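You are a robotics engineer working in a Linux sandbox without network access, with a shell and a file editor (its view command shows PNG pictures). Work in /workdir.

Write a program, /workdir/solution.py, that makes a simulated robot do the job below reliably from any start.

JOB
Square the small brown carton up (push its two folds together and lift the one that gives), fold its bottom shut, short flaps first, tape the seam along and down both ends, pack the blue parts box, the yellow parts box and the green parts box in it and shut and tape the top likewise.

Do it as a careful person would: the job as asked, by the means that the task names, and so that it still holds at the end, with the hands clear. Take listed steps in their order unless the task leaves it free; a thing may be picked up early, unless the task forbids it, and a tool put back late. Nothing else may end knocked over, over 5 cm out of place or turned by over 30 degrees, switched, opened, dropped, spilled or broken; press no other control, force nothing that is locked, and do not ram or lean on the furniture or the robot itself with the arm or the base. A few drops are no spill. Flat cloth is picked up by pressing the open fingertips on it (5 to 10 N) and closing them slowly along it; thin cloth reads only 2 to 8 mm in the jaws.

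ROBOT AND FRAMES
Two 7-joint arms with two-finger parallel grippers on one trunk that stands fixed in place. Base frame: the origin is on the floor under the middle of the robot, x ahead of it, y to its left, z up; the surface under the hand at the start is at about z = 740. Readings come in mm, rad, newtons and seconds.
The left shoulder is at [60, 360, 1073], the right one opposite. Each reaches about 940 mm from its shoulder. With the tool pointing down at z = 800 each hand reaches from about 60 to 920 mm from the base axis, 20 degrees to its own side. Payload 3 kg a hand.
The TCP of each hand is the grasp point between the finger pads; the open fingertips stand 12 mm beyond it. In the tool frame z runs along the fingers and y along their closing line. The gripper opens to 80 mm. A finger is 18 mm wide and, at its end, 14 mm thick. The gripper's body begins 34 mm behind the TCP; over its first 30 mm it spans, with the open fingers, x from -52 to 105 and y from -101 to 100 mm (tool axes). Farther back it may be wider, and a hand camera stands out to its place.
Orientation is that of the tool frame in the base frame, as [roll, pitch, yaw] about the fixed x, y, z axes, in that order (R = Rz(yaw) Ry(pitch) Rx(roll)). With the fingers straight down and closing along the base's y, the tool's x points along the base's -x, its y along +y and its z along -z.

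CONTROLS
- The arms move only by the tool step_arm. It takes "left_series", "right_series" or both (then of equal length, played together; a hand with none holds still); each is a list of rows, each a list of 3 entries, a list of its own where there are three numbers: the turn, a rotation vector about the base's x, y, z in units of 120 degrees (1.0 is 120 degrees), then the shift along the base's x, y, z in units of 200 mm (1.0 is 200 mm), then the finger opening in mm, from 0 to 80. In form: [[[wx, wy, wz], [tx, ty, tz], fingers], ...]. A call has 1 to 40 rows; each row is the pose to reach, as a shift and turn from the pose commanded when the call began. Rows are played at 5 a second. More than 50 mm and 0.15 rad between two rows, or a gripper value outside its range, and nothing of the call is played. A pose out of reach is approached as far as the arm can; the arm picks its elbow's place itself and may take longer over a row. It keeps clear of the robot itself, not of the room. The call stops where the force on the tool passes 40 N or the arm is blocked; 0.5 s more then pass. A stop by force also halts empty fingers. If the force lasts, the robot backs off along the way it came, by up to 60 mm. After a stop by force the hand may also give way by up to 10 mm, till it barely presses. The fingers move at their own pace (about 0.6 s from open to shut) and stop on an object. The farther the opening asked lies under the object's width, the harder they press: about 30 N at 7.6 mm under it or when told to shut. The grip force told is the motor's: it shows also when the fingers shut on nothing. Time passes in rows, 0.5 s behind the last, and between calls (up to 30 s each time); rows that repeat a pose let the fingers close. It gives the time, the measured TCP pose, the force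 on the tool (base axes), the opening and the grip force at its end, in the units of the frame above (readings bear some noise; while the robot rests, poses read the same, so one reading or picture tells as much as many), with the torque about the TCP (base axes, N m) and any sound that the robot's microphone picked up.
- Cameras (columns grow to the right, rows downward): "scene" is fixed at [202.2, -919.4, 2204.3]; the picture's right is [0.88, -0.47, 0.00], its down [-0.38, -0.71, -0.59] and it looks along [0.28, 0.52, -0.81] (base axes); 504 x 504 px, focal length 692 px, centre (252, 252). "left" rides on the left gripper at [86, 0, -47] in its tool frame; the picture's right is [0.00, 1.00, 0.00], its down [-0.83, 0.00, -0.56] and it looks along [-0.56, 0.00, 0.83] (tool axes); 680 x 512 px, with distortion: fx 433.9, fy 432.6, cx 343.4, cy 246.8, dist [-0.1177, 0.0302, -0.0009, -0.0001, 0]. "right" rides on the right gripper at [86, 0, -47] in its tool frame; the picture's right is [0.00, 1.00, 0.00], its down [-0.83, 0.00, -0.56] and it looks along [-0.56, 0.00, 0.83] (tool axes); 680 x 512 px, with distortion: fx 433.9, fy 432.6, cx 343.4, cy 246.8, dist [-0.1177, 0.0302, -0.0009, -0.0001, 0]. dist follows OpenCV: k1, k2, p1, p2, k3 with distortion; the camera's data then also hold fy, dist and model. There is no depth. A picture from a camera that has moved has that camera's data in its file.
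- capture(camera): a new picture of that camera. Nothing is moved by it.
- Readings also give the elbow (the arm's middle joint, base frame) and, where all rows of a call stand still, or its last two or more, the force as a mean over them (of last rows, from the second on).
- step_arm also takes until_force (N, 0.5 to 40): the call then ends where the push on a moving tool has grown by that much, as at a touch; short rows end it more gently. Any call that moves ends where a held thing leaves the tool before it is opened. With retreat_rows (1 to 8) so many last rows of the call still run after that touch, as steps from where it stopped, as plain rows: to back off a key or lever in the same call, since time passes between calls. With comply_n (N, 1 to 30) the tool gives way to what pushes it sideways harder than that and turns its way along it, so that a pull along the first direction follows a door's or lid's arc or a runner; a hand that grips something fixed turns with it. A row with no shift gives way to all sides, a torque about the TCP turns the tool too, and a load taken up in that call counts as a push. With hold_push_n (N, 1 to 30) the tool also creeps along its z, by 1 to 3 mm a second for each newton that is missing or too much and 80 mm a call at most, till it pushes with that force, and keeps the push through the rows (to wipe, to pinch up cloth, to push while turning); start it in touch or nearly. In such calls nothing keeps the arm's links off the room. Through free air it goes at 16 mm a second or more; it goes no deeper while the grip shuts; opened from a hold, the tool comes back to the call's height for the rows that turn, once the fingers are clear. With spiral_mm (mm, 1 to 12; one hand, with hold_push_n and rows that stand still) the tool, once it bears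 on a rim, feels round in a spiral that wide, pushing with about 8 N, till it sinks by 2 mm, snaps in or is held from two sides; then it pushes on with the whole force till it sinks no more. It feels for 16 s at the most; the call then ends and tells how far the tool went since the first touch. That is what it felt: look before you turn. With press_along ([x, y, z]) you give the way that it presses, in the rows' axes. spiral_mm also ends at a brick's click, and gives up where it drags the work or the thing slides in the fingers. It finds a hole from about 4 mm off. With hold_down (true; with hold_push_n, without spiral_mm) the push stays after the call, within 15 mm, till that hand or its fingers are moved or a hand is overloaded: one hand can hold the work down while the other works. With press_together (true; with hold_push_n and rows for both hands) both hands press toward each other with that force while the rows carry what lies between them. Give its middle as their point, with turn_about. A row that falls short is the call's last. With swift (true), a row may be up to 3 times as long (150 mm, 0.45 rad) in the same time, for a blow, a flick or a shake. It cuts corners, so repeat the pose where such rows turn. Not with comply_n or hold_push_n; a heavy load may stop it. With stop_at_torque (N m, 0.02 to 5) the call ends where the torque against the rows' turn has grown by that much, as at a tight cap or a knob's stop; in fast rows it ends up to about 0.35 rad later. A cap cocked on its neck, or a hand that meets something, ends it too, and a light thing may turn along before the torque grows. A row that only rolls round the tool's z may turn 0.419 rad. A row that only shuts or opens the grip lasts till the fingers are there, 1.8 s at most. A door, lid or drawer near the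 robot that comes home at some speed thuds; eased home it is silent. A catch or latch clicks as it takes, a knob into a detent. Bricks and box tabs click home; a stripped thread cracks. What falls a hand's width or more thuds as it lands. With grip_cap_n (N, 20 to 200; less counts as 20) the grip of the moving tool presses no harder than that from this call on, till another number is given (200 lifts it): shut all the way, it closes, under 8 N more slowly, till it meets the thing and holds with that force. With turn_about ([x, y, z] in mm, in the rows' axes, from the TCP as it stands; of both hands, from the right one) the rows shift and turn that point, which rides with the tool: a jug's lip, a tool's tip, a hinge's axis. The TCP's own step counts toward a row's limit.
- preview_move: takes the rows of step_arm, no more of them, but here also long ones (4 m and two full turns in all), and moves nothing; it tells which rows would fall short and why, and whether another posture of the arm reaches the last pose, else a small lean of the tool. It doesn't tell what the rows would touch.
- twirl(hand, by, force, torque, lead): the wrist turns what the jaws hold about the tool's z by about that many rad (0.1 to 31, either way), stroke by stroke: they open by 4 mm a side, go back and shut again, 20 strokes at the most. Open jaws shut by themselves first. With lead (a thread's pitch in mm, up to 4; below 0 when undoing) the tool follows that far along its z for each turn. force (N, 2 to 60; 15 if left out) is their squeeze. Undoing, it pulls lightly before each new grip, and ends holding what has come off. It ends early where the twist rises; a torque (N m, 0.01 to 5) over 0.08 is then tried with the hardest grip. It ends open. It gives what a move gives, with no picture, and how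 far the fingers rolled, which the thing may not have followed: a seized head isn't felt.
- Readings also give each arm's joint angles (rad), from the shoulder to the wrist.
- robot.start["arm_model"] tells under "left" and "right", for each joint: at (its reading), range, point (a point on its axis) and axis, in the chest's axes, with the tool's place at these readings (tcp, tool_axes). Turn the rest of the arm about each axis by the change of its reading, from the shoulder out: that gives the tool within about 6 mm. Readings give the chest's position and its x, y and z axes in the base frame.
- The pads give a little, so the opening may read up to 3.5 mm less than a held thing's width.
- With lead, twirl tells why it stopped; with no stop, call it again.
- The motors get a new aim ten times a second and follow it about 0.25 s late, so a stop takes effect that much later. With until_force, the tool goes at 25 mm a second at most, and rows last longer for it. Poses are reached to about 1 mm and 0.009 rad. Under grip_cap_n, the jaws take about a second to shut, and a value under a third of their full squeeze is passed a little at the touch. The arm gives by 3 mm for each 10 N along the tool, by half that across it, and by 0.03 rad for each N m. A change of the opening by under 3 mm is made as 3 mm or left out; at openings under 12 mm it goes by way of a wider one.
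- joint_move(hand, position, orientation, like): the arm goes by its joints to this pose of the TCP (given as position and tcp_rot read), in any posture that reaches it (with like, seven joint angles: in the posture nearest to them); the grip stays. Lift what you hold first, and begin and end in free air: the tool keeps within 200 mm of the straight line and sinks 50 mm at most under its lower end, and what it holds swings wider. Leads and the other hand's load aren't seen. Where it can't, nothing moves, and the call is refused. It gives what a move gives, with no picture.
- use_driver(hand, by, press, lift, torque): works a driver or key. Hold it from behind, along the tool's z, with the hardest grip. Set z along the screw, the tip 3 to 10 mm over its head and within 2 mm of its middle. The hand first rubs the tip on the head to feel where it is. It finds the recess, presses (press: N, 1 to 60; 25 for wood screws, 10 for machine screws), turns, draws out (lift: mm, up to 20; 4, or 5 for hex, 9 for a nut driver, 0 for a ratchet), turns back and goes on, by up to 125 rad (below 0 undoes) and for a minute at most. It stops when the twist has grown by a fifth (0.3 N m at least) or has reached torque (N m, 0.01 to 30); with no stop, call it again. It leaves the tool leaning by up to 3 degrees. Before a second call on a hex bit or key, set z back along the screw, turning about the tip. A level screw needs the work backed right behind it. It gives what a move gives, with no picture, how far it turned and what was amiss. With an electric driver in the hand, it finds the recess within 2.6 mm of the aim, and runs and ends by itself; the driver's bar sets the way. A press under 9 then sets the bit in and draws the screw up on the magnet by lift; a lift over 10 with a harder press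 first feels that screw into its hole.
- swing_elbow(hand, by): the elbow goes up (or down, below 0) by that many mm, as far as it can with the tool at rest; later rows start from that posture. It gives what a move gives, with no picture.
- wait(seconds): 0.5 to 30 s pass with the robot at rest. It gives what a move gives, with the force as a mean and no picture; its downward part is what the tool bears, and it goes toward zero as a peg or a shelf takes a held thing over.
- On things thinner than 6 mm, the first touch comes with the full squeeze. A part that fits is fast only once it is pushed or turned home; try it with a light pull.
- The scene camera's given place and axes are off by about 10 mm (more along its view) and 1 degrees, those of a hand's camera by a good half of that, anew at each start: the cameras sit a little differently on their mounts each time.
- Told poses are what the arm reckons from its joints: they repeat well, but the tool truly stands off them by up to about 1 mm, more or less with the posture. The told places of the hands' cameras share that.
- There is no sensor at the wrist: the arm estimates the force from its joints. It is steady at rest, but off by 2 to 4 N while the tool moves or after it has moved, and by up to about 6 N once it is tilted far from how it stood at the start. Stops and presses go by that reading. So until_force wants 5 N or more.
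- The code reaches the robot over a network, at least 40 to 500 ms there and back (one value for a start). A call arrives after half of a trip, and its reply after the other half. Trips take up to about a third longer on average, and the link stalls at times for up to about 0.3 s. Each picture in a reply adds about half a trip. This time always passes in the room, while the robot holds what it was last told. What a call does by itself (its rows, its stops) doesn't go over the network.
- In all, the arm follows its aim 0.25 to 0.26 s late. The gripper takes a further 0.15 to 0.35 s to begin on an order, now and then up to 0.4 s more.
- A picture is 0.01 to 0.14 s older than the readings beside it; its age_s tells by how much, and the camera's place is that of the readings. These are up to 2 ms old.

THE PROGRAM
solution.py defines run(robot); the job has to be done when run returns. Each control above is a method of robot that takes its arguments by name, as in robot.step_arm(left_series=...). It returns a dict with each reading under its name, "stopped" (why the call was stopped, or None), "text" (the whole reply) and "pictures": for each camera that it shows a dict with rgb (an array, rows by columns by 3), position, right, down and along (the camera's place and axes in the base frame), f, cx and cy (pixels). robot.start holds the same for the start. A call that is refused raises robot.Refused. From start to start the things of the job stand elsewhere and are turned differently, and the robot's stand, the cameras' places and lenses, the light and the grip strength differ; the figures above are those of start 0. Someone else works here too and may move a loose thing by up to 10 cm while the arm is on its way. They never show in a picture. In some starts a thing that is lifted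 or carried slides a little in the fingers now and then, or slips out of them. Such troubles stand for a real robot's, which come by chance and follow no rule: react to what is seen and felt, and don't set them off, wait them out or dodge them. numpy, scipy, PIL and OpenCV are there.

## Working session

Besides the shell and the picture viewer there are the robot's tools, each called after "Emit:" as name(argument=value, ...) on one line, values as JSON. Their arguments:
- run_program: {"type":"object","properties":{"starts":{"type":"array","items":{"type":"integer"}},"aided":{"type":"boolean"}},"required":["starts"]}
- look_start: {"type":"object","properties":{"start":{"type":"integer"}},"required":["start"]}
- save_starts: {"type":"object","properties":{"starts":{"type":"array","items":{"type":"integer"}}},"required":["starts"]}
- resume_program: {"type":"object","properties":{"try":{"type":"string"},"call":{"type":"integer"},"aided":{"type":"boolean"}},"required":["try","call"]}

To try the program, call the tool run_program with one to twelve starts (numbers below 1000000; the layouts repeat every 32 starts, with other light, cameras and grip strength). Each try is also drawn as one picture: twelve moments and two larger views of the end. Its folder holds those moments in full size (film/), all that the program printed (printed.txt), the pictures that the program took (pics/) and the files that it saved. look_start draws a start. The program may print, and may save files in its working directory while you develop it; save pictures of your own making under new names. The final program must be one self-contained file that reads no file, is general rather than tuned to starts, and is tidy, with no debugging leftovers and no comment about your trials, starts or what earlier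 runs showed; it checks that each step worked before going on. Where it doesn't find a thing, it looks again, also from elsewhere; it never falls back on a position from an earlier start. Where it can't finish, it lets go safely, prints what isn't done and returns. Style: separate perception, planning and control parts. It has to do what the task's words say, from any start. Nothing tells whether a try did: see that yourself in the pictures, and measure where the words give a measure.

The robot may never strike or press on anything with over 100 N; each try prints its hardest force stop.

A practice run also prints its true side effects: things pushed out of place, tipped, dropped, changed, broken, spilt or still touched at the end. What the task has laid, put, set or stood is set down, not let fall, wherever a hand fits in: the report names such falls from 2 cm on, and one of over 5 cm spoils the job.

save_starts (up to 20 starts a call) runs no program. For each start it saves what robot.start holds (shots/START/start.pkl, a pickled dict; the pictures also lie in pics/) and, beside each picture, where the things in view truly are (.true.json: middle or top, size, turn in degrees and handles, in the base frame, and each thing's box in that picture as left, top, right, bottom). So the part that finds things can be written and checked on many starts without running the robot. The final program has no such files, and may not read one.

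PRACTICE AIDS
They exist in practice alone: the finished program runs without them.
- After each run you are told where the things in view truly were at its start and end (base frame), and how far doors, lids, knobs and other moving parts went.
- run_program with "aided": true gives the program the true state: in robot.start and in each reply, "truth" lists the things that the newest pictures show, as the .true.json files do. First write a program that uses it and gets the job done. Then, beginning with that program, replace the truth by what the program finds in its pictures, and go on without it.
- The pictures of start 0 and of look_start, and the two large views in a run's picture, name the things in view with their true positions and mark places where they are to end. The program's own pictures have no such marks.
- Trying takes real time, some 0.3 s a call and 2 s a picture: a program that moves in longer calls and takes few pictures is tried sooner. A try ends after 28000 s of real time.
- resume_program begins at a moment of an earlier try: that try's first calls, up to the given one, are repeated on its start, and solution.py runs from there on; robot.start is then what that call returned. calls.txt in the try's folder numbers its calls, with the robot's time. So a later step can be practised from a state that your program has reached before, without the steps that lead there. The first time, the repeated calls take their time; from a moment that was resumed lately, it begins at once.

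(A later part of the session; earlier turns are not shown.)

Emit:
run_program(starts=[187,189,140,120,123,169], aided=true)

```text
start 187: the program ran to its end; ended at 1083 s after 457 calls; force stops 0; side effects: none; picture: runs/076_start187/film.png
truly, at the start (base frame, mm): small brown carton middle [682.0, -214.0, 742.0], turned -98.0 degrees; blue parts box middle [642.0, 138.0, 760.0], turned -179.0 degrees; small brown carton inside top [638.0, -208.0, 828.0], turned -98.0 degrees; yellow parts box middle [756.0, 23.0, 760.0], turned 97.0 degrees; green parts box middle [809.0, 172.0, 760.0], turned 167.0 degrees; small brown carton back bottom flap middle [566.0, -370.0, 752.0], turned to 0.0 degrees (shut 90.0, open 0.0); small brown carton back wall middle [659.0, -383.0, 752.0], turned to 178.0 degrees (shut 90.0, open 0.0); small brown carton right bottom flap middle [565.0, -405.0, 745.0], turned to -0.0 degrees (shut 90.0, open 0.0); small brown carton front bottom flap middle [589.0, -202.0, 742.0], turned to 0.0 degrees (shut 90.0, open 0.0); small brown carton right wall middle [654.0, -418.0, 745.0], turned to 2.0 degrees (shut 90.0, open 0.0); small brown carton left bottom flap middle [598.0, -167.0, 749.0], turned to 0.0 degrees (shut 90.0, open 0.0); small brown carton left wall middle [687.0, -180.0, 749.0], turned to 2.0 degrees (shut 90.0, open 0.0); small brown carton back top flap middle [752.0, -396.0, 752.0], turned to 0.0 degrees (shut 90.0, open 0.0); red button middle [640.0, 280.0, 746.0], turned -90.0 degrees; small brown carton right top flap middle [744.0, -430.0, 745.0], turned to -0.0 degrees (shut 90.0, open 0.0); small brown carton front top flap middle [775.0, -227.0, 742.0], turned to 0.0 degrees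 (shut 90.0, open 0.0)
truly, at the end (base frame, mm): small brown carton middle [654.0, -298.0, 792.0], turned 170.0 degrees; cream shaft socket middle [633.0, 358.0, 750.0], turned -80.0 degrees; yellow lock block middle [620.0, 455.0, 748.0], turned -70.0 degrees; red button middle [640.0, 280.0, 746.0], turned -90.0 degrees; white catch middle [699.0, 365.0, 745.0], turned -105.0 degrees; small brown carton front top flap middle [661.0, -255.0, 843.0], turned to 90.2 degrees (shut 90.0, open 0.0); blue upper shell middle [760.0, 260.0, 750.0], turned 5.0 degrees
truly, parts that move: small brown carton back bottom flap turns from 90 (shut) to 0 (open) degrees: 0 at the start, -2.9 to 90.3 on the way, 90 at the end; small brown carton back wall turns from 90 (shut) to 0 (open) degrees: 178 at the start, 89.8 to 178 on the way, 90.8 at the end; small brown carton right bottom flap turns from 90 (shut) to 0 (open) degrees: -0 at the start, -0.1 to 118.5 on the way, 89.7 at the end; small brown carton front bottom flap turns from 90 (shut) to 0 (open) degrees: 0 at the start, -4.4 to 90.3 on the way, 90 at the end; small brown carton right wall turns from 90 (shut) to 0 (open) degrees: 2 at the start, 2 to 90.2 on the way, 89.2 at the end; small brown carton left bottom flap turns from 90 (shut) to 0 (open) degrees: 0 at the start, 0 to 116.1 on the way, 89.7 at the end; small brown carton left wall turns from 90 (shut) to 0 (open) degrees: 2 at the start, 2 to 90.2 on the way, 89.2 at the end; small brown carton back top flap turns from 90 (shut) to 0 (open) degrees: 0 at the start, -0.4 to 90.3 on the way, 90.3 at the end
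[30] ! moved yellow [756.  23. 760.] -> [655.  30. 760.] tilt 0 in liftbox
[252] ! moved green  [809. 172. 760.] -> [681.  -6. 760.] tilt 0 in liftbox
[335] ! slip at [array([ 774., -614.,  849.])] [('take_gun', 1776), ('tape_seam', 1696)] 
[335] Trouble in tape_seam: the held thing has slipped out.
[377] ! slip at [array([ 772., -615.,  850.])] [('take_gun', 1776), ('tape_seam', 1696)] 
[377] Trouble in tape_seam: the held thing has slipped out.
[457] Done.

start 189: the program ran to its end; ended at 917 s after 388 calls; force stops 0; side effects: none; picture: runs/076_start189/film.png
truly, at the start (base frame, mm): small brown carton middle [730.0, -150.0, 742.0], turned -90.0 degrees; blue parts box middle [608.0, 138.0, 760.0], turned -161.0 degrees; small brown carton inside top [685.0, -150.0, 828.0], turned -90.0 degrees; yellow parts box middle [747.0, 131.0, 760.0], turned -110.0 degrees; green parts box middle [893.0, 164.0, 760.0], turned -91.0 degrees; small brown carton front bottom flap middle [636.0, -150.0, 742.0], turned to 0.0 degrees (shut 90.0, open 0.0); small brown carton left bottom flap middle [640.0, -115.0, 749.0], turned to 0.0 degrees (shut 90.0, open 0.0); small brown carton back bottom flap middle [636.0, -320.0, 752.0], turned to 0.0 degrees (shut 90.0, open 0.0); small brown carton right bottom flap middle [640.0, -355.0, 745.0], turned to -0.0 degrees (shut 90.0, open 0.0); red button middle [640.0, 330.0, 746.0], turned -90.0 degrees; cream shaft socket middle [633.0, 409.0, 750.0], turned -80.0 degrees; small brown carton left wall middle [730.0, -115.0, 749.0], turned to 2.0 degrees (shut 90.0, open 0.0); small brown carton back wall middle [730.0, -320.0, 752.0], turned to 178.0 degrees (shut 90.0, open 0.0); white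 catch middle [699.0, 415.0, 745.0], turned -105.0 degrees; blue upper shell middle [760.0, 310.0, 750.0], turned 5.0 degrees; yellow lock block middle [620.0, 505.0, 748.0], turned -70.0 degrees
truly, at the end (base frame, mm): small brown carton middle [653.0, -304.0, 792.0], turned 171.0 degrees; cream shaft socket middle [633.0, 409.0, 750.0], turned -80.0 degrees; red button middle [640.0, 330.0, 746.0], turned -90.0 degrees; yellow lock block middle [620.0, 505.0, 748.0], turned -70.0 degrees; white catch middle [699.0, 415.0, 745.0], turned -105.0 degrees; small brown carton front top flap middle [659.0, -261.0, 843.0], turned to 90.2 degrees (shut 90.0, open 0.0); blue upper shell middle [760.0, 310.0, 750.0], turned 5.0 degrees
truly, parts that move: small brown carton front bottom flap turns from 90 (shut) to 0 (open) degrees: 0 at the start, -6.2 to 90.3 on the way, 90 at the end; small brown carton left bottom flap turns from 90 (shut) to 0 (open) degrees: 0 at the start, 0 to 116.7 on the way, 89.7 at the end; small brown carton back bottom flap turns from 90 (shut) to 0 (open) degrees: 0 at the start, -2.9 to 90.3 on the way, 90 at the end; small brown carton right bottom flap turns from 90 (shut) to 0 (open) degrees: -0 at the start, -0.3 to 118.1 on the way, 89.7 at the end; small brown carton left wall turns from 90 (shut) to 0 (open) degrees: 2 at the start, 2 to 90.3 on the way, 89.2 at the end; small brown carton back wall turns from 90 (shut) to 0 (open) degrees: 178 at the start, 89.7 to 178 on the way, 90.8 at the end; small brown carton left top flap turns from 90 (shut) to 0 (open) degrees: 0 at the start, -0.7 to 117.6 on the way, 90 at the end; small brown carton front top flap turns from 90 (shut) to 0 (open) degrees: 0 at the start, -4.9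 to 90.3 on the way, 90.2 at the end
[388] Done.

start 140: the program ran to its end; ended at 950 s after 444 calls; force stops 0; side effects: none; picture: runs/076_start140/film.png
truly, at the start (base frame, mm): small brown carton middle [730.0, -150.0, 742.0], turned -90.0 degrees; blue parts box middle [630.0, 90.0, 760.0], turned -86.0 degrees; small brown carton inside top [685.0, -150.0, 828.0], turned -90.0 degrees; yellow parts box middle [769.0, 89.0, 760.0], turned -8.0 degrees; green parts box middle [907.0, 146.0, 760.0], turned 83.0 degrees; small brown carton back bottom flap middle [636.0, -320.0, 752.0], turned to 0.0 degrees (shut 90.0, open 0.0); small brown carton front bottom flap middle [636.0, -150.0, 742.0], turned to 0.0 degrees (shut 90.0, open 0.0); small brown carton right bottom flap middle [640.0, -355.0, 745.0], turned to -0.0 degrees (shut 90.0, open 0.0); small brown carton left bottom flap middle [640.0, -115.0, 749.0], turned to 0.0 degrees (shut 90.0, open 0.0); small brown carton back wall middle [730.0, -320.0, 752.0], turned to 178.0 degrees (shut 90.0, open 0.0); small brown carton right wall middle [730.0, -355.0, 745.0], turned to 2.0 degrees (shut 90.0, open 0.0); small brown carton left wall middle [730.0, -115.0, 749.0], turned to 2.0 degrees (shut 90.0, open 0.0); red button middle [640.0, 330.0, 746.0], turned -90.0 degrees; small brown carton back top flap middle [824.0, -320.0, 752.0], turned to 0.0 degrees (shut 90.0, open 0.0); cream shaft socket middle [633.0, 408.0, 750.0], turned -80.0 degrees; small brown carton right top flap middle [820.0, -355.0, 745.0], turned to -0.0 degrees (shut 90.0, open 0.0)
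truly, at the end (base frame, mm): small brown carton middle [655.0, -305.0, 792.0], turned 170.0 degrees; cream shaft socket middle [633.0, 408.0, 750.0], turned -80.0 degrees; yellow lock block middle [620.0, 505.0, 748.0], turned -70.0 degrees; white catch middle [699.0, 415.0, 745.0], turned -105.0 degrees; small brown carton front top flap middle [663.0, -262.0, 843.0], turned to 90.2 degrees (shut 90.0, open 0.0); blue upper shell middle [760.0, 310.0, 750.0], turned 5.0 degrees
truly, parts that move: small brown carton back bottom flap turns from 90 (shut) to 0 (open) degrees: 0 at the start, -2.9 to 90.3 on the way, 90 at the end; small brown carton front bottom flap turns from 90 (shut) to 0 (open) degrees: 0 at the start, -5.7 to 90.3 on the way, 90 at the end; small brown carton right bottom flap turns from 90 (shut) to 0 (open) degrees: -0 at the start, -0.6 to 120.8 on the way, 89.7 at the end; small brown carton left bottom flap turns from 90 (shut) to 0 (open) degrees: 0 at the start, 0 to 117.4 on the way, 89.7 at the end; small brown carton back wall turns from 90 (shut) to 0 (open) degrees: 178 at the start, 89.3 to 178 on the way, 90.7 at the end; small brown carton right wall turns from 90 (shut) to 0 (open) degrees: 2 at the start, 2 to 90.7 on the way, 89.3 at the end; small brown carton left wall turns from 90 (shut) to 0 (open) degrees: 2 at the start, 2 to 90.7 on the way, 89.3 at the end; small brown carton back top flap turns from 90 (shut) to 0 (open) degrees: 0 at the start, -0.4 to 90.3 on the way, 90.3 at the end
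[38] ! moved blue p [630.  90. 760.] -> [631. 152. 760.] tilt 0 in liftbox
[235] ! moved yellow [769.  89. 760.] -> [631. 153. 760.] tilt 0 in liftbox
[243] ! slip at [array([629., 159., 871.])] [('pack', 2003)] 
[243] Trouble in pack: the held thing has slipped out.
[299] ! slip at [array([663.,  -8., 830.])] [('lift_box', 1975), ('arrange', 1924)] 
[299] Trouble in pack: the held thing has slipped out.
[304] ! moved green  [775. 210. 760.] -> [689.  38. 760.] tilt 0 in lookround
[444] Done.

start 120: the program ran to its end; ended at 1063 s after 429 calls; force stops 0; side effects: none; picture: runs/076_start120/film.png
truly, at the start (base frame, mm): small brown carton middle [730.0, -200.0, 742.0], turned -90.0 degrees; blue parts box middle [640.0, 136.0, 760.0], turned -1.0 degrees; small brown carton inside top [685.0, -200.0, 828.0], turned -90.0 degrees; yellow parts box middle [739.0, -2.0, 760.0], turned -27.0 degrees; green parts box middle [879.0, 79.0, 760.0], turned -4.0 degrees; red button middle [640.0, 280.0, 746.0], turned -90.0 degrees; cream shaft socket middle [633.0, 359.0, 750.0], turned -80.0 degrees; blue upper shell middle [760.0, 260.0, 750.0], turned 5.0 degrees; white catch middle [699.0, 365.0, 745.0], turned -105.0 degrees; yellow lock block middle [620.0, 455.0, 748.0], turned -70.0 degrees; steel spring middle [695.0, 445.0, 744.0], turned -90.0 degrees; small brown carton back bottom flap middle [636.0, -370.0, 752.0], turned to 0.0 degrees (shut 90.0, open 0.0); small brown carton front bottom flap middle [636.0, -200.0, 742.0], turned to 0.0 degrees (shut 90.0, open 0.0); small brown carton right bottom flap middle [640.0, -405.0, 745.0], turned to -0.0 degrees (shut 90.0, open 0.0); small brown carton left bottom flap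 middle [640.0, -165.0, 749.0], turned to 0.0 degrees (shut 90.0, open 0.0); small brown carton back wall middle [730.0, -370.0, 752.0], turned to 178.0 degrees (shut 90.0, open 0.0)
truly, at the end (base frame, mm): small brown carton middle [655.0, -297.0, 792.0], turned 170.0 degrees; cream shaft socket middle [633.0, 359.0, 750.0], turned -80.0 degrees; yellow lock block middle [620.0, 455.0, 748.0], turned -70.0 degrees; red button middle [640.0, 280.0, 746.0], turned -90.0 degrees; white catch middle [699.0, 365.0, 745.0], turned -105.0 degrees; small brown carton front top flap middle [662.0, -255.0, 843.0], turned to 90.2 degrees (shut 90.0, open 0.0); red tape gun middle [741.0, -565.0, 769.0], turned 20.0 degrees; blue upper shell middle [760.0, 260.0, 750.0], turned 5.0 degrees
truly, parts that move: small brown carton back bottom flap turns from 90 (shut) to 0 (open) degrees: 0 at the start, -2.9 to 90.3 on the way, 90 at the end; small brown carton front bottom flap turns from 90 (shut) to 0 (open) degrees: 0 at the start, -5 to 90.3 on the way, 90 at the end; small brown carton right bottom flap turns from 90 (shut) to 0 (open) degrees: -0 at the start, -0 to 117.3 on the way, 89.7 at the end; small brown carton left bottom flap turns from 90 (shut) to 0 (open) degrees: 0 at the start, 0 to 117 on the way, 89.7 at the end; small brown carton back wall turns from 90 (shut) to 0 (open) degrees: 178 at the start, 88.6 to 178 on the way, 90.8 at the end; small brown carton left wall turns from 90 (shut) to 0 (open) degrees: 2 at the start, 2 to 91.4 on the way, 89.2 at the end; small brown carton right wall turns from 90 (shut) to 0 (open) degrees: 2 at the start, 2 to 91.4 on the way, 89.2 at the end; small brown carton back top flap turns from 90 (shut) to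 0 (open) degrees: 0 at the start, -0.2 to 90.3 on the way, 90.3 at the end
[31] ! moved yellow [739.  -2. 760.] -> [789. 174. 760.] tilt 0 in liftbox
[239] ! moved yellow [789. 174. 760.] -> [632. 149. 760.] tilt 0 in liftbox
[245] ! moved yellow [632. 149. 760.] -> [584. 182. 760.] tilt 0 in pick
[247] Trouble in pack: the yellow parts box is not where it was.
[307] ! moved green  [776.  75. 760.] -> [691.  -6. 760.] tilt 0 in liftbox
[429] Done.

start 123: the program ran to its end; ended at 1173 s after 449 calls; force stops 0; side effects: none; picture: runs/076_start123/film.png
truly, at the start (base frame, mm): small brown carton middle [682.0, -214.0, 742.0], turned -98.0 degrees; blue parts box middle [642.0, 138.0, 760.0], turned -179.0 degrees; small brown carton inside top [638.0, -208.0, 828.0], turned -98.0 degrees; yellow parts box middle [756.0, 23.0, 760.0], turned 97.0 degrees; green parts box middle [809.0, 172.0, 760.0], turned 167.0 degrees; small brown carton back bottom flap middle [566.0, -370.0, 752.0], turned to 0.0 degrees (shut 90.0, open 0.0); red button middle [640.0, 280.0, 746.0], turned -90.0 degrees; small brown carton right bottom flap middle [566.0, -405.0, 745.0], turned to -0.0 degrees (shut 90.0, open 0.0); small brown carton front bottom flap middle [589.0, -201.0, 742.0], turned to 0.0 degrees (shut 90.0, open 0.0); small brown carton back wall middle [659.0, -382.0, 752.0], turned to 178.0 degrees (shut 90.0, open 0.0); small brown carton left bottom flap middle [598.0, -167.0, 749.0], turned to 0.0 degrees (shut 90.0, open 0.0); cream shaft socket middle [633.0, 359.0, 750.0], turned -80.0 degrees; small brown carton right wall middle [655.0, -417.0, 745.0], turned to 2.0 degrees (shut 90.0, open 0.0); blue upper shell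 middle [760.0, 260.0, 750.0], turned 5.0 degrees; small brown carton left wall middle [687.0, -179.0, 749.0], turned to 2.0 degrees (shut 90.0, open 0.0); white catch middle [699.0, 365.0, 745.0], turned -105.0 degrees
truly, at the end (base frame, mm): small brown carton middle [656.0, -299.0, 792.0], turned 170.0 degrees; small brown carton front top flap middle [664.0, -257.0, 843.0], turned to 90.2 degrees (shut 90.0, open 0.0); blue upper shell middle [760.0, 260.0, 750.0], turned 5.0 degrees
truly, parts that move: small brown carton back bottom flap turns from 90 (shut) to 0 (open) degrees: 0 at the start, -2.9 to 90.3 on the way, 90 at the end; small brown carton right bottom flap turns from 90 (shut) to 0 (open) degrees: -0 at the start, -0.1 to 117.3 on the way, 89.7 at the end; small brown carton front bottom flap turns from 90 (shut) to 0 (open) degrees: 0 at the start, -5 to 90.3 on the way, 90 at the end; small brown carton back wall turns from 90 (shut) to 0 (open) degrees: 178 at the start, 90.5 to 178 on the way, 90.8 at the end; small brown carton left bottom flap turns from 90 (shut) to 0 (open) degrees: 0 at the start, 0 to 117.1 on the way, 89.7 at the end; small brown carton right wall turns from 90 (shut) to 0 (open) degrees: 2 at the start, 2 to 89.5 on the way, 89.2 at the end; small brown carton left wall turns from 90 (shut) to 0 (open) degrees: 2 at the start, 2 to 89.5 on the way, 89.2 at the end; small brown carton back top flap turns from 90 (shut) to 0 (open) degrees: 0 at the start, -0.3 to 90.3 on the way, 90.3 at the end
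[31] ! moved yellow [756.  23. 760.] -> [656.  30. 760.] tilt 0 in liftbox
[138] ! slip at [array([ 772., -616.,  849.])] [('take_gun', 1776), ('tape_seam', 1696)] 
[138] Trouble in tape_seam: the held thing has slipped out.
[242] ! slip at [array([636., 137., 871.])] [('pack', 2003)] 
[242] Trouble in pack: the held thing has slipped out.
[326] ! moved green  [809. 172. 760.] -> [681.  -6. 760.] tilt 0 in liftbox
[449] Done.

start 169: the program ran to its end; ended at 1063 s after 503 calls; force stops 0; side effects: none; picture: runs/076_start169/film.png
truly, at the start (base frame, mm): small brown carton middle [676.0, -310.0, 742.0], turned -79.0 degrees; blue parts box middle [655.0, -23.0, 760.0], turned 90.0 degrees; small brown carton inside top [633.0, -319.0, 828.0], turned -79.0 degrees; yellow parts box middle [851.0, -108.0, 760.0], turned -15.0 degrees; green parts box middle [750.0, 11.0, 760.0], turned -120.0 degrees; red button middle [640.0, 180.0, 746.0], turned -90.0 degrees; small brown carton front bottom flap middle [584.0, -329.0, 742.0], turned to 0.0 degrees (shut 90.0, open 0.0); small brown carton left bottom flap middle [581.0, -294.0, 749.0], turned to 0.0 degrees (shut 90.0, open 0.0); small brown carton back bottom flap middle [618.0, -495.0, 752.0], turned to 0.0 degrees (shut 90.0, open 0.0); cream shaft socket middle [633.0, 259.0, 750.0], turned -80.0 degrees; small brown carton left wall middle [670.0, -276.0, 749.0], turned to 2.0 degrees (shut 90.0, open 0.0); small brown carton back wall middle [710.0, -477.0, 752.0], turned to 178.0 degrees (shut 90.0, open 0.0); blue upper shell middle [760.0, 160.0, 750.0], turned 5.0 degrees; white catch middle [699.0, 265.0, 745.0], turned -105.0 degrees; yellow lock block middle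 [620.0, 355.0, 748.0], turned -70.0 degrees; small brown carton left top flap middle [758.0, -258.0, 749.0], turned to 0.0 degrees (shut 90.0, open 0.0)
truly, at the end (base frame, mm): small brown carton middle [657.0, -308.0, 792.0], turned 173.0 degrees; small brown carton front top flap middle [662.0, -265.0, 843.0], turned to 90.2 degrees (shut 90.0, open 0.0); small brown carton right top flap middle [588.0, -212.0, 839.0], turned to 90.0 degrees (shut 90.0, open 0.0)
truly, parts that move: small brown carton front bottom flap turns from 90 (shut) to 0 (open) degrees: 0 at the start, -3.9 to 90.3 on the way, 90 at the end; small brown carton left bottom flap turns from 90 (shut) to 0 (open) degrees: 0 at the start, 0 to 116.1 on the way, 89.7 at the end; small brown carton back bottom flap turns from 90 (shut) to 0 (open) degrees: 0 at the start, -3 to 90.3 on the way, 90 at the end; small brown carton left wall turns from 90 (shut) to 0 (open) degrees: 2 at the start, 2 to 90 on the way, 89.3 at the end; small brown carton back wall turns from 90 (shut) to 0 (open) degrees: 178 at the start, 90 to 178 on the way, 90.7 at the end; small brown carton left top flap turns from 90 (shut) to 0 (open) degrees: 0 at the start, -0.3 to 117.3 on the way, 90 at the end; small brown carton front top flap turns from 90 (shut) to 0 (open) degrees: 0 at the start, -3.8 to 90.3 on the way, 90.2 at the end; small brown carton back top flap turns from 90 (shut) to 0 (open) degrees: 0 at the start, -0.4 to 90.3 on the way, 90.3 at the end
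[31] ! moved green  [750.  11. 760.] -> [632. 102. 760.] tilt 0 in liftbox
[42] ! moved blue p [655. -23. 760.] -> [668.  18. 760.] tilt 0 in liftbox
[221] ! slip at [array([675.,  22., 970.])] [('pack', 2003)] thud
[221] ! thud in [('pack', 2003)]
[221] Trouble in pack: the held thing has slipped out.
[226] ! moved blue p [668.  18. 760.] -> [675.  41. 760.] tilt 0 in lookround
[250] ! moved green  [631. 104. 760.] -> [647. 130. 760.] tilt 0 in dragbox
[316] Trouble in pack: the green parts box is not where it was.
[357] ! slip at [array([650.,  20., 902.])] [('pack', 2003)] 
[357] Trouble in pack: the held thing has slipped out.
[503] Done.
```

```bash
cd /workdir; for d in runs/076_*; do echo $d; grep -h -E "SAG|TAPE" $d/log.txt | cut -c1-150; done
```

```text
runs/076_start120
    [149] SAG [-0.5 -0.6] x0.6 true 0.2 0.0 x3.7
    [164] SAG [ 0.3 -1.4] x3.0 true 1.3 -0.4 x0.1
    [166] SAG [ 1.5 -0. ] x3.0 true 1.3 -0.0 x-0.2
    [177] TAPE 1.00 (23, 92, 98) (23, 21, 89)
    [182] TAPE 1.00 (10, 37, 51)
    [185] TAPE 1.00 (10, 84, 105)
    [392] SAG [-0.9 -1.1] x0.0 true 0.3 -0.7 x3.8
    [407] SAG [-0.8 -3. ] x3.0 true 1.2 -1.2 x-1.1
    [409] SAG [ 0.4 -1.5] x3.0 true 1.3 0.4 x-0.8
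    [420] TAPE 1.00 (23, 93, 99) (23, 0, 88)
    [425] TAPE 1.00 (10, 48, 74)
    [428] TAPE 1.00 (10, 76, 94)
runs/076_start123
    [181] SAG [ 0.1 -0.4] x-0.4 true -0.1 -0.0 x2.1
    [196] SAG [-0.2 -0.5] x1.6 true -0.3 -1.9 x1.5
    [198] SAG [ 0.2 -0. ] x1.6 true 0.0 0.5 x1.7
    [209] TAPE 1.00 (23, 90, 98) (23, 33, 92)
    [214] TAPE 1.00 (10, 27, 39)
    [217] TAPE 1.00 (10, 76, 101)
    [411] SAG [ 0.1 -0.2] x-0.2 true 0.2 0.8 x1.5
    [426] SAG [ 0.4 -0.4] x1.5 true 0.7 -0.3 x0.4
    [428] SAG [ 0.8 -0. ] x1.5 true 0.4 -1.5 x-0.1
    [439] TAPE 1.00 (23, 92, 100) (23, 7, 90)
    [444] TAPE 1.00 (10, 41, 65)
    [447] TAPE 1.00 (10, 72, 93)
runs/076_start140
    [147] SAG [-0.1 -0.4] x-0.5 true 1.0 -0.9 x0.5
    [161] SAG [ 9.6 -0.1] x-0.5 true 9.4 0.0 x-2.8
    [163] SAG [11.   0.6] x-0.5 true 9.7 -0.5 x-2.6
    [174] TAPE 1.00 (23, 86, 96) (23, 46, 91)
    [179] TAPE 1.00 (10, 42, 56)
    [182] TAPE 1.00 (10, 81, 102)
    [408] SAG [0.6 0. ] x-0.4 true 0.6 -1.5 x-0.1
    [422] SAG [2.  0.1] x-0.4 true 2.0 -0.8 x-2.7
    [424] SAG [9.8 0.6] x-0.4 true 10.2 -0.3 x-3.2
    [435] TAPE 1.00 (23, 91, 99) (23, 23, 89)
    [440] TAPE 1.00 (10, 67, 75)
    [443] TAPE 1.00 (10, 75, 85)
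runs/076_start169
    [160] SAG [ 0.1 -0.3] x0.1 true -0.2 0.0 x1.1
    [175] SAG [-0.1 -0.1] x1.1 true -0.6 0.4 x-0.1
    [177] SAG [0.4 0.7] x1.1 true -0.0 0.8 x0.5
    [188] TAPE 1.00 (23, 91, 96) (23, 24, 90)
    [193] TAPE 1.00 (10, 30, 42)
    [196] TAPE 1.00 (10, 92, 100)
    [467] SAG [-0.1 -0.7] x-1.8 true 0.1 -2.2 x-1.3
    [481] SAG [ 1.3 -0.6] x-1.8 true 1.3 -1.7 x-3.1
    [483] SAG [1.8 0.3] x-1.8 true 1.6 -1.7 x-2.8
    [494] TAPE 1.00 (23, 92, 97) (23, 0, 87)
    [499] TAPE 1.00 (10, 49, 71)
    [502] TAPE 1.00 (10, 70, 82)
runs/076_start187
    [140] SAG [ 0.8 -0.2] x-0.0 true 1.1 -0.6 x0.6
    [154] SAG None x-0.0 true 18.1 -0.3 x-3.3
    [156] SAG None x-0.0 true 18.4 0.0 x-3.1
    [167] TAPE 1.00 (23, 92, 101) (23, 22, 89)
    [172] TAPE 1.00 (10, 22, 45)
    [175] TAPE 1.00 (10, 93, 103)
    [420] SAG [ 0.6 -0.1] x0.2 true 0.4 0.4 x1.9
    [435] SAG None x1.6 true 18.5 0.9 x-1.4
    [437] SAG None x1.6 true 18.7 1.8 x-0.9
    [448] TAPE 1.00 (23, 92, 102) (23, 7, 90)
    [453] TAPE 1.00 (10, 37, 63)
    [456] TAPE 1.00 (10, 78, 94)
runs/076_start189
    [136] SAG [0.3 0.1] x-1.2 true 0.9 -0.8 x-1.3
    [151] SAG None x-2.5 true 18.1 -0.1 x-5.3
    [153] SAG None x-2.5 true 17.7 0.3 x-5.4
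    [164] TAPE 1.00 (23, 95, 98) (23, 26, 91)
    [169] TAPE 1.00 (10, 44, 52)
    [172] TAPE 1.00 (10, 80, 105)
    [351] SAG [0.2 0.1] x-0.4 true 0.5 0.4 x-1.3
    [366] SAG [9.2 1.2] x-1.7 true 7.2 0.5 x-4.6
    [368] SAG [10.2  2.1] x-1.7 true 8.0 1.0 x-4.3
    [379] TAPE 1.00 (23, 96, 100) (23, 0, 89)
    [384] TAPE 1.00 (10, 61, 80)
    [387] TAPE 1.00 (10, 75, 97)
```

```bash
cd /workdir; sed -n 1,330p src/3_see.py
```

```text
# ======================================================================================
# Perception
# ======================================================================================

INFO = []
# Things are modelled as sets of blocks. A block is four rows: a corner and its three edges.
UNIT_CORNERS = np.array(list(itertools.product((0.0, 1.0), repeat=3)))
UNIT_EDGES = np.array([(a, b) for a, b in itertools.combinations(UNIT_CORNERS, 2) if np.abs(a - b).sum() == 1])


def block(x, y, z):
    """A block along the axes; x, y and z are each a half size or a pair of bounds."""
    low, high = np.array([v if np.ndim(v) else (-v, v) for v in (x, y, z)], float).T
    return np.vstack([low, np.diag(high - low)])


def placed(blocks, p, R):
    blocks = np.asarray(blocks) @ R.T
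    blocks[:, 0] += p
    return blocks


def spots_in(blocks, unit_spots):
    """The points of each block that lie at these shares of its edges."""
    return blocks[:, :1] + unit_spots @ blocks[:, 1:]


def hidden(points, eye, blocks):
    """Which points are behind or in a block, as seen from the eye."""
    inverse = np.linalg.inv(blocks[:, 1:])
    skin = 0.25 / np.linalg.norm(blocks[:, None, 1:], axis=-1)
    start, way = (eye - blocks[:, :1]) @ inverse, (points - eye) @ inverse + 1e-12
    bounds = np.stack([(skin - start) / way, (1 - skin - start) / way])
    enter, leave = bounds.min(0).max(-1), bounds.max(0).min(-1)
    return ((enter < leave) & (enter < 1) & (leave > 0)).any(0)


def tube_blocks(opening, near, far):
    """The walls, near flaps, far flaps and hollow of a tube that lies along x, centred on the origin.

    The order is lower, left, upper, right; a flap's angle is 0 in line with its wall and 90 shut.
    """
    rise, run = SHORT_WALL * vec(0, -cos(opening), sin(opening)), 2 * LEFT_FOLD * Y
    sides = np.array([run, rise, -run, -rise])
    corners = np.cumsum(sides, 0) - sides - (run + rise) / 2
    along = unit(sides)
    out = along[:, [0, 2, 1]] * (0, 1, -1)
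    half = (WALL_HEIGHT / 2 + vec(LONG_HINGE, 0, LONG_HINGE, 0))[:, None] * X
    panels = [np.stack([corners - half, sides, 2 * half, CARD * out], 1)]
    for end, angles in ((-1, near), (1, far)):
        c, s = cos(np.array(angles, float))[:, None], sin(np.array(angles, float))[:, None]
        reach, face = end * c * X - s * out, c * out + end * s * X
        hinge = corners + end * half + CARD / 2 * (out - face)
        panels.append(np.stack([hinge + FLAP_NOTCH * along, sides - 2 * FLAP_NOTCH * along, FLAP_REACH * reach, CARD * face], 1))
    return np.concatenate(panels + [[(corners[0] - half[1], run, 2 * half[1], rise)]])


def lying_blocks(x, y, yaw, opening=2.0, *near):
    frame = Frame((x, y, TABLE), yaw)
    middle = frame.points((0, -SHORT_WALL / 2 * cos(opening), CARD + SHORT_WALL / 2 * sin(opening)))
    return placed(tube_blocks(opening, near or (0, 0, 0, 0), (0, 0, 0, 0)), middle, frame.R)


STOOD_UP = turn(90 * Y)


def standing_blocks(rim, x, y, yaw, opening, *upper):
    lower = [0 if rim > RIM_UPRIGHT else 90] * 4
    return placed(tube_blocks(opening, upper, lower), vec(x, y, rim - WALL_HEIGHT / 2), turn(yaw * Z) @ STOOD_UP)


def box_blocks(size, x, y, yaw, lift=0.0):
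    return placed([block(size[0] / 2, size[1] / 2, (0, size[2]))], vec(x, y, TABLE + lift), turn(yaw * Z))


def held_box_blocks(pose, size):
    return placed([block(size[0] / 2 + 15, size[1] / 2 + 3, (-12, size[2] + 5))], pose.p, pose.R)


def hand_blocks(pose, gap, own):
    """The parts of a hand that may hide something from a camera."""
    parts = [block(x, sorted(side * (gap / 2 + np.array(y))), z) for side in (1, -1)
             for x, y, z in ((11, (-1, 17), (-15, 13)), (13, (-1, 34), (-45, -4)))]
    if not own:
        parts += [block((-55, 32), 105, (-125, -32)), block((30, 112), 25, (-80, -20)), block(55, 55, (-270, -125))]
    return placed(parts, pose.p, pose.R)


class Camera:
    """What has been learnt about a hand's camera: how it truly sits on its mount, and its colour cast."""

    def __init__(self):
        self.mount, self.cast = np.zeros(6), vec(0.08, 0.2)


class View:
    """A picture freed of its lens distortion, with the camera's pose."""

    SIZE = (768, 576)

    def __init__(self, picture, camera, in_the_way):
        self.source = picture, camera, in_the_way
        self.camera, self.f, self.centre = camera, picture['f'], (vec(*self.SIZE) - 1) / 2
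        u, _, v = np.linalg.svd(np.column_stack([picture[axis] for axis in ('right', 'down', 'along')]))
        self.told_R, self.told_p = u @ v, np.array(picture['position'], float)
        matrix = lambda fx, fy, cx, cy: np.array([(fx, 0, cx), (0, fy, cy), (0, 0, 1)], float)
        maps = cv2.initUndistortRectifyMap(matrix(self.f, picture.get('fy', self.f), picture['cx'], picture['cy']),
                                           np.array(picture.get('dist', np.zeros(5)), float), None,
                                           matrix(self.f, self.f, *self.centre), self.SIZE, cv2.CV_32FC1)
        self.rgb = cv2.remap(picture['rgb'], *maps, cv2.INTER_LINEAR, borderMode=cv2.BORDER_REPLICATE)
        self.settle()
        within = cv2.remap(np.ones(picture['rgb'].shape[:2], np.uint8), *maps, cv2.INTER_NEAREST)
        self.clear = cv2.erode(within & ~self.silhouette(in_the_way), np.ones((7, 7), np.uint8), borderValue=0)
        self.known = {}

    def settle(self):
        """Take on the camera's true seat."""
        self.R, self.p = self.told_R @ turn(self.camera.mount[:3]), self.told_p + self.told_R @ self.camera.mount[3:]

    def depth(self, points):
        return (points - self.p) @ self.R[:, 2]

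    def project(self, points):
        seen = (points - self.p) @ self.R
        return self.centre + self.f * seen[..., :2] / np.maximum(seen[..., 2:], 1)

    def rays(self, pixels):
        """The directions of these pixels in the camera's own axes."""
        return unit(np.column_stack([(pixels - self.centre) / self.f, np.ones(len(pixels))]))

    def onto(self, pixels, height):
        """Where these pixels meet the level at this height."""
        rays = self.rays(pixels) @ self.R.T
        return self.p + rays * (height - self.p[2]) / np.minimum(rays[:, 2:], -1e-3)

    def read(self, image, pixels):
        """The image's values at a table of pixels; 0 outside it."""
        return cv2.remap(image, np.clip(pixels, -9, 9999).astype(np.float32), None, cv2.INTER_LINEAR)

    def shows(self, points):
        return (self.read(self.clear, self.project(points)[:, None])[:, 0] > 0) & (self.depth(points) > 25)

    def silhouette(self, blocks, shrink=1):
        mask = np.zeros((self.SIZE[1] // shrink, self.SIZE[0] // shrink), np.uint8)
        points = spots_in(blocks, UNIT_CORNERS)
        if self.depth(points).min() < 10:
            points = spots_in(blocks, np.linspace(UNIT_EDGES[:, 0], UNIT_EDGES[:, 1], 25).reshape(-1, 3))
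        pixels = (16 * ((self.project(points) + 0.5) / shrink - 0.5)).astype(np.int32)
        for own, ahead in zip(pixels, self.depth(points) >= 10):
            if ahead.any():
                cv2.fillConvexPoly(mask, cv2.convexHull(own[ahead]), 1, shift=4)
        return mask

    @property
    @functools.lru_cache(maxsize=4)
    def shades(self):
        """For each pixel the logarithms of green, of red over green and of green over blue."""
        logs = np.log(cv2.GaussianBlur(self.rgb.astype(np.float32), None, 0.7) + 6)
        return cv2.transform(logs, np.array([(0, 1, 0), (1, -1, 0), (0, 1, -1)], float))

    def tint(self):
        """The colour of each pixel, whatever its brightness, with the table's colour as zero."""
        return self.shades[..., 1:] - self.camera.cast.astype(np.float32)

    def likeness(self, stuff):
        """For each pixel, 1 where it has the colour of this stuff, falling to 0 where it has not."""
        if stuff == 'gun':
            return np.minimum(self.likeness('red') + self.likeness('tape'), 1)
        if stuff not in self.known:
            (a, b), least, most, spread = TINTS[stuff]
            share, aside = cv2.split(cv2.transform(self.tint(), np.array([(a, b), (b, -a)]) / (a * a + b * b)))
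            margin = np.minimum(np.minimum(share - least, most - share), spread * np.maximum(share, 1) - np.abs(aside))
            self.known[stuff] = (255 * np.clip(0.5 + 5 * margin, 0, 1)).astype(np.uint8)
        return self.known[stuff] / np.float32(255)

    def evidence(self, stuff, hiders, shrink):
        """A small picture that is positive where the stuff is seen, and negative where neither it nor what may hide it is."""
        own, covers = self.likeness(stuff), np.max([self.likeness(other) for other in hiders], 0)
        votes = own - (1 - own) * (1 - covers) * (0.3 if stuff in COLOURS else 1)
        brightest = np.max(cv2.split(cv2.GaussianBlur(self.rgb, None, 0.7)), 0).astype(np.float32)
        votes *= self.clear * np.clip((brightest - 12) / 15, 0, 1)
        return cv2.resize(votes, None, fx=1 / shrink, fy=1 / shrink, interpolation=cv2.INTER_AREA)


# Each stuff's usual tint, the least and the most of it that counts, and how far the hue may stray.
TINTS = {'card': ((0.155, 0.16), 0.55, 2.6, 0.4), 'blue': ((-0.58, -0.72), 0.5, 2, 0.3), 'yellow': ((0.17, 1.3), 0.5, 2, 0.13),
         'green': ((-0.79, 0.33), 0.5, 2, 0.35), 'red': ((0.98, -0.04), 0.55, 2, 0.25), 'tape': ((0.36, 0.6), 0.65, 2, 0.2)}


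def calibrate(views, cameras):
    """Learn each camera's seat from how the views agree with each other, and its cast from the table. True if they can be learnt."""
    sift, matcher = cv2.SIFT_create(900, contrastThreshold=0.02), cv2.BFMatcher()
    features = [sift.detectAndCompute(cv2.cvtColor(view.rgb, cv2.COLOR_RGB2GRAY), view.clear) for view in views]
    pairs, rays = [], []
    ray = lambda index, feature: views[index].rays(np.array([features[index][0][feature].pt]))[0]
    for i, j in itertools.combinations(range(len(views)), 2):
        if min(len(features[i][0]), len(features[j][0])) > 2 and np.linalg.norm(views[i].p - views[j].p) > 30:
            for best, second in matcher.knnMatch(features[i][1], features[j][1], k=2):
                if best.distance < 0.7 * second.distance:
                    pairs.append((i, j))
                    rays.append((ray(i, best.queryIdx), ray(j, best.trainIdx)))
    if len(pairs) < 60:
        return False
    pairs, rays = np.array(pairs), np.array(rays)
    usual = np.tile([0.5] * 3 + [5.0] * 3, len(cameras))

    def misses(mounts):
        for camera, mount in zip(cameras, mounts.reshape(-1, 6)):
            camera.mount = mount
        for view in views:
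            view.settle()
        ways = np.einsum('nkij,nkj->nki', np.array([view.R for view in views])[pairs], rays)
        base = np.diff(np.array([view.p for view in views])[pairs], axis=1)
        normals = np.cross(base, ways)
        return views[0].f * np.sum(normals[:, 0] * ways[:, 1], 1) / np.linalg.norm(normals, axis=(1, 2))

    mounts = np.zeros(len(usual))
    near = np.abs(misses(mounts)) < 20
    for scale in (3, 1, 0.4):
        mounts = least_squares(lambda m: np.append(misses(m)[near], 0.3 * m / usual), mounts, loss='cauchy',
                               f_scale=scale, x_scale=usual).x
    misses(mounts)
    for camera in cameras:
        camera.cast = table_tint([view for view in views if view.camera is camera])
    return True


def table_tint(views):
    """The colour of the table in one camera's views: a common one there, with that of card common as well."""
    spots = np.array([(x, y, TABLE) for x in range(560, 860, 8) for y in range(-700, 500, 8)], float)
    tints = np.vstack([view.read(view.shades, view.project(spots)[:, None])[view.shows(spots), 0, 1:] for view in views])
    near = lambda tint, reach: np.linalg.norm(tints - tint, axis=1) < reach
    tint = max(tints[::25], key=lambda own: near(own, 0.035).sum() * np.sqrt(near(own + TINTS['card'][0], 0.07).sum() + 50))
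    return np.median(tints[near(tint, 0.04)], 0)


class Fitter:
    """Fits a model, a function from a few numbers to blocks, to what some views show.

    Colours are compared in cells that are about `grain` wide at the model's `place`.
    `stuffs` are its own and those that may hide it. Only its first `solid` blocks have edges.
    """

    SHARES = (np.arange(8) + 0.5) / 8
    EDGE_SPOTS = (UNIT_EDGES[:, :1] + SHARES[:, None] * (UNIT_EDGES[:, 1:] - UNIT_EDGES[:, :1])).reshape(-1, 3)
    EDGE_WAYS = np.repeat(UNIT_EDGES[:, 1] - UNIT_EDGES[:, 0], len(SHARES), 0) / len(SHARES)

    def __init__(self, model, views, stuffs, place, grain, solid=None):
        self.whole, self.views, self.grain = model, views, grain
        self.model = lambda *values: model(*values)[:solid]
        wanted = [grain * view.f / np.linalg.norm(place - view.p) for view in views]
        self.shrinks = [min((2, 3, 4, 6, 8), key=lambda shrink: abs(shrink - own)) for own in wanted]
        self.votes = [view.evidence(stuffs[0], stuffs[1:], shrink) for view, shrink in zip(views, self.shrinks)]
        self.dice = np.random.default_rng(1)

    def cover(self, values):
        """How much more of the stuff than of anything else the model's silhouettes cover."""
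        blocks = self.whole(*values)
        return sum(cv2.sumElems(votes * view.silhouette(blocks, shrink))[0]
                   for view, votes, shrink in zip(self.views, self.votes, self.shrinks))

    def search(self, guess, spread, rounds=10, count=60):
        """The values near a guess that cover best, by drawing ever closer round the best so far."""
        middle, spread, kept = np.array(guess, float), np.array(spread, float), [(self.cover(guess), np.array(guess, float))]
        for _ in range(rounds):
            drawn = middle + spread * self.dice.normal(size=(count, len(middle)))
            kept = sorted(kept + [(self.cover(values), values) for values in drawn], key=lambda entry: -entry[0])[:count // 6]
            best = np.array([values for _, values in kept])
            middle, spread = (best[0] + best.mean(0)) / 2, 0.75 * best.std(0) + 0.25 * spread
        return kept[0][1]

    def edges(self, view, blocks, reach):
        """The spots on the model's edges that a view shows, their normals, and how sharply the picture changes along these."""
        points, ways = spots_in(blocks, self.EDGE_SPOTS).reshape(-1, 3), (self.EDGE_WAYS @ blocks[:, 1:]).reshape(-1, 3)
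        index = np.flatnonzero((np.linalg.norm(ways, axis=1) > 1.5) & view.shows(points))
        index = index[~hidden(points[index], view.p, blocks)]
        if not len(index):
            return index, np.zeros((0, 2)), np.zeros((0, 2)), np.zeros((0, 2 * reach + 1))
        pixels = view.project(points[index])
        run = view.project(points[index] + 0.01 * ways[index]) - pixels
        length = np.linalg.norm(run, axis=1, keepdims=True) + 1e-9
        normals, run = run[:, ::-1] * (1, -1) / length, run / length * np.minimum(100 * length, 40)
        grid = (pixels[:, None, None] + np.arange(-reach - 1, reach + 2)[:, None, None] * normals[:, None, None]
                + np.linspace(-0.45, 0.45, 9)[:, None] * run[:, None, None]).reshape(len(index), -1, 2)
        shape = len(index), 2 * reach + 3, 9, -1
        profiles = view.read(view.shades, grid).reshape(shape).mean(2)
        clear = view.read(view.clear, grid).reshape(shape).min((2, 3))
        sharpness = np.linalg.norm((profiles[:, 2:] - profiles[:, :-2]) * (0.5, 1.2, 1.0), axis=2) * clear[:, 2:] * clear[:, :-2]
        return index, pixels, normals, sharpness

    @staticmethod
    def trust(sharpness):
        return sharpness ** 2 / (sharpness ** 2 + 0.03 ** 2)

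    def support(self, values, reach=1):
        """For each spot on the model's visible edges, how clearly the picture has an edge there."""
        blocks = self.model(*values)
        return np.concatenate([self.trust(self.edges(view, blocks, reach)[3].max(1)) for view in self.views] + [[0.0]])

    def merit(self, values, reach=1):
        return np.sum(self.support(values, reach) - 0.4)

    def scan(self, values, which, choices):
        """The values with one of them set to the choice that the edges bear out best."""
        tries = [values] + [np.where(np.arange(len(values)) == which, choice, values) for choice in choices]
        return max(tries, key=lambda own: self.merit(own, 3))

    def polish(self, values, spread, tries):
        """Refine from several starts close by, since the two edges of a thin panel are easily taken for each other."""
        starts = [values + 0.4 * np.array(spread) * self.dice.normal(size=len(values)) * (k > 0) for k in range(tries)]
        return max((self.refine(start, spread, (6, 3, 3)) for start in starts), key=self.merit)

    def refine(self, values, spread, reaches):
        """Draw the model's edges onto the edges in the pictures."""
        start, spread = np.array(values, float), np.array(spread, float)
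        values = start
        for reach in reaches:
            blocks, matches = self.model(*values), []
            for view in self.views:
                index, pixels, normals, sharpness = self.edges(view, blocks, reach)
                before, peak, after = sharpness[:, :-2], sharpness[:, 1:-1], sharpness[:, 2:]
                steps = np.arange(1 - reach, reach)
                liking = ((peak > before) & (peak >= after)) * self.trust(peak) * np.exp(-(steps / reach) ** 2)
                best = np.arange(len(index)), liking.argmax(1)
                offset = steps[best[1]] + (after - before)[best] / np.maximum(2 * (2 * peak - before - after)[best], 1e-6)
                depth = view.depth(spots_in(blocks, self.EDGE_SPOTS).reshape(-1, 3)[index])
                weight = self.trust(peak[best]) * (liking[best] > 0) / np.hypot(0.25 * reach, 0.4 * view.f / depth)
                matches.append((view, index, normals, np.sum(pixels * normals, 1) + np.clip(offset, -reach, reach), weight))
```

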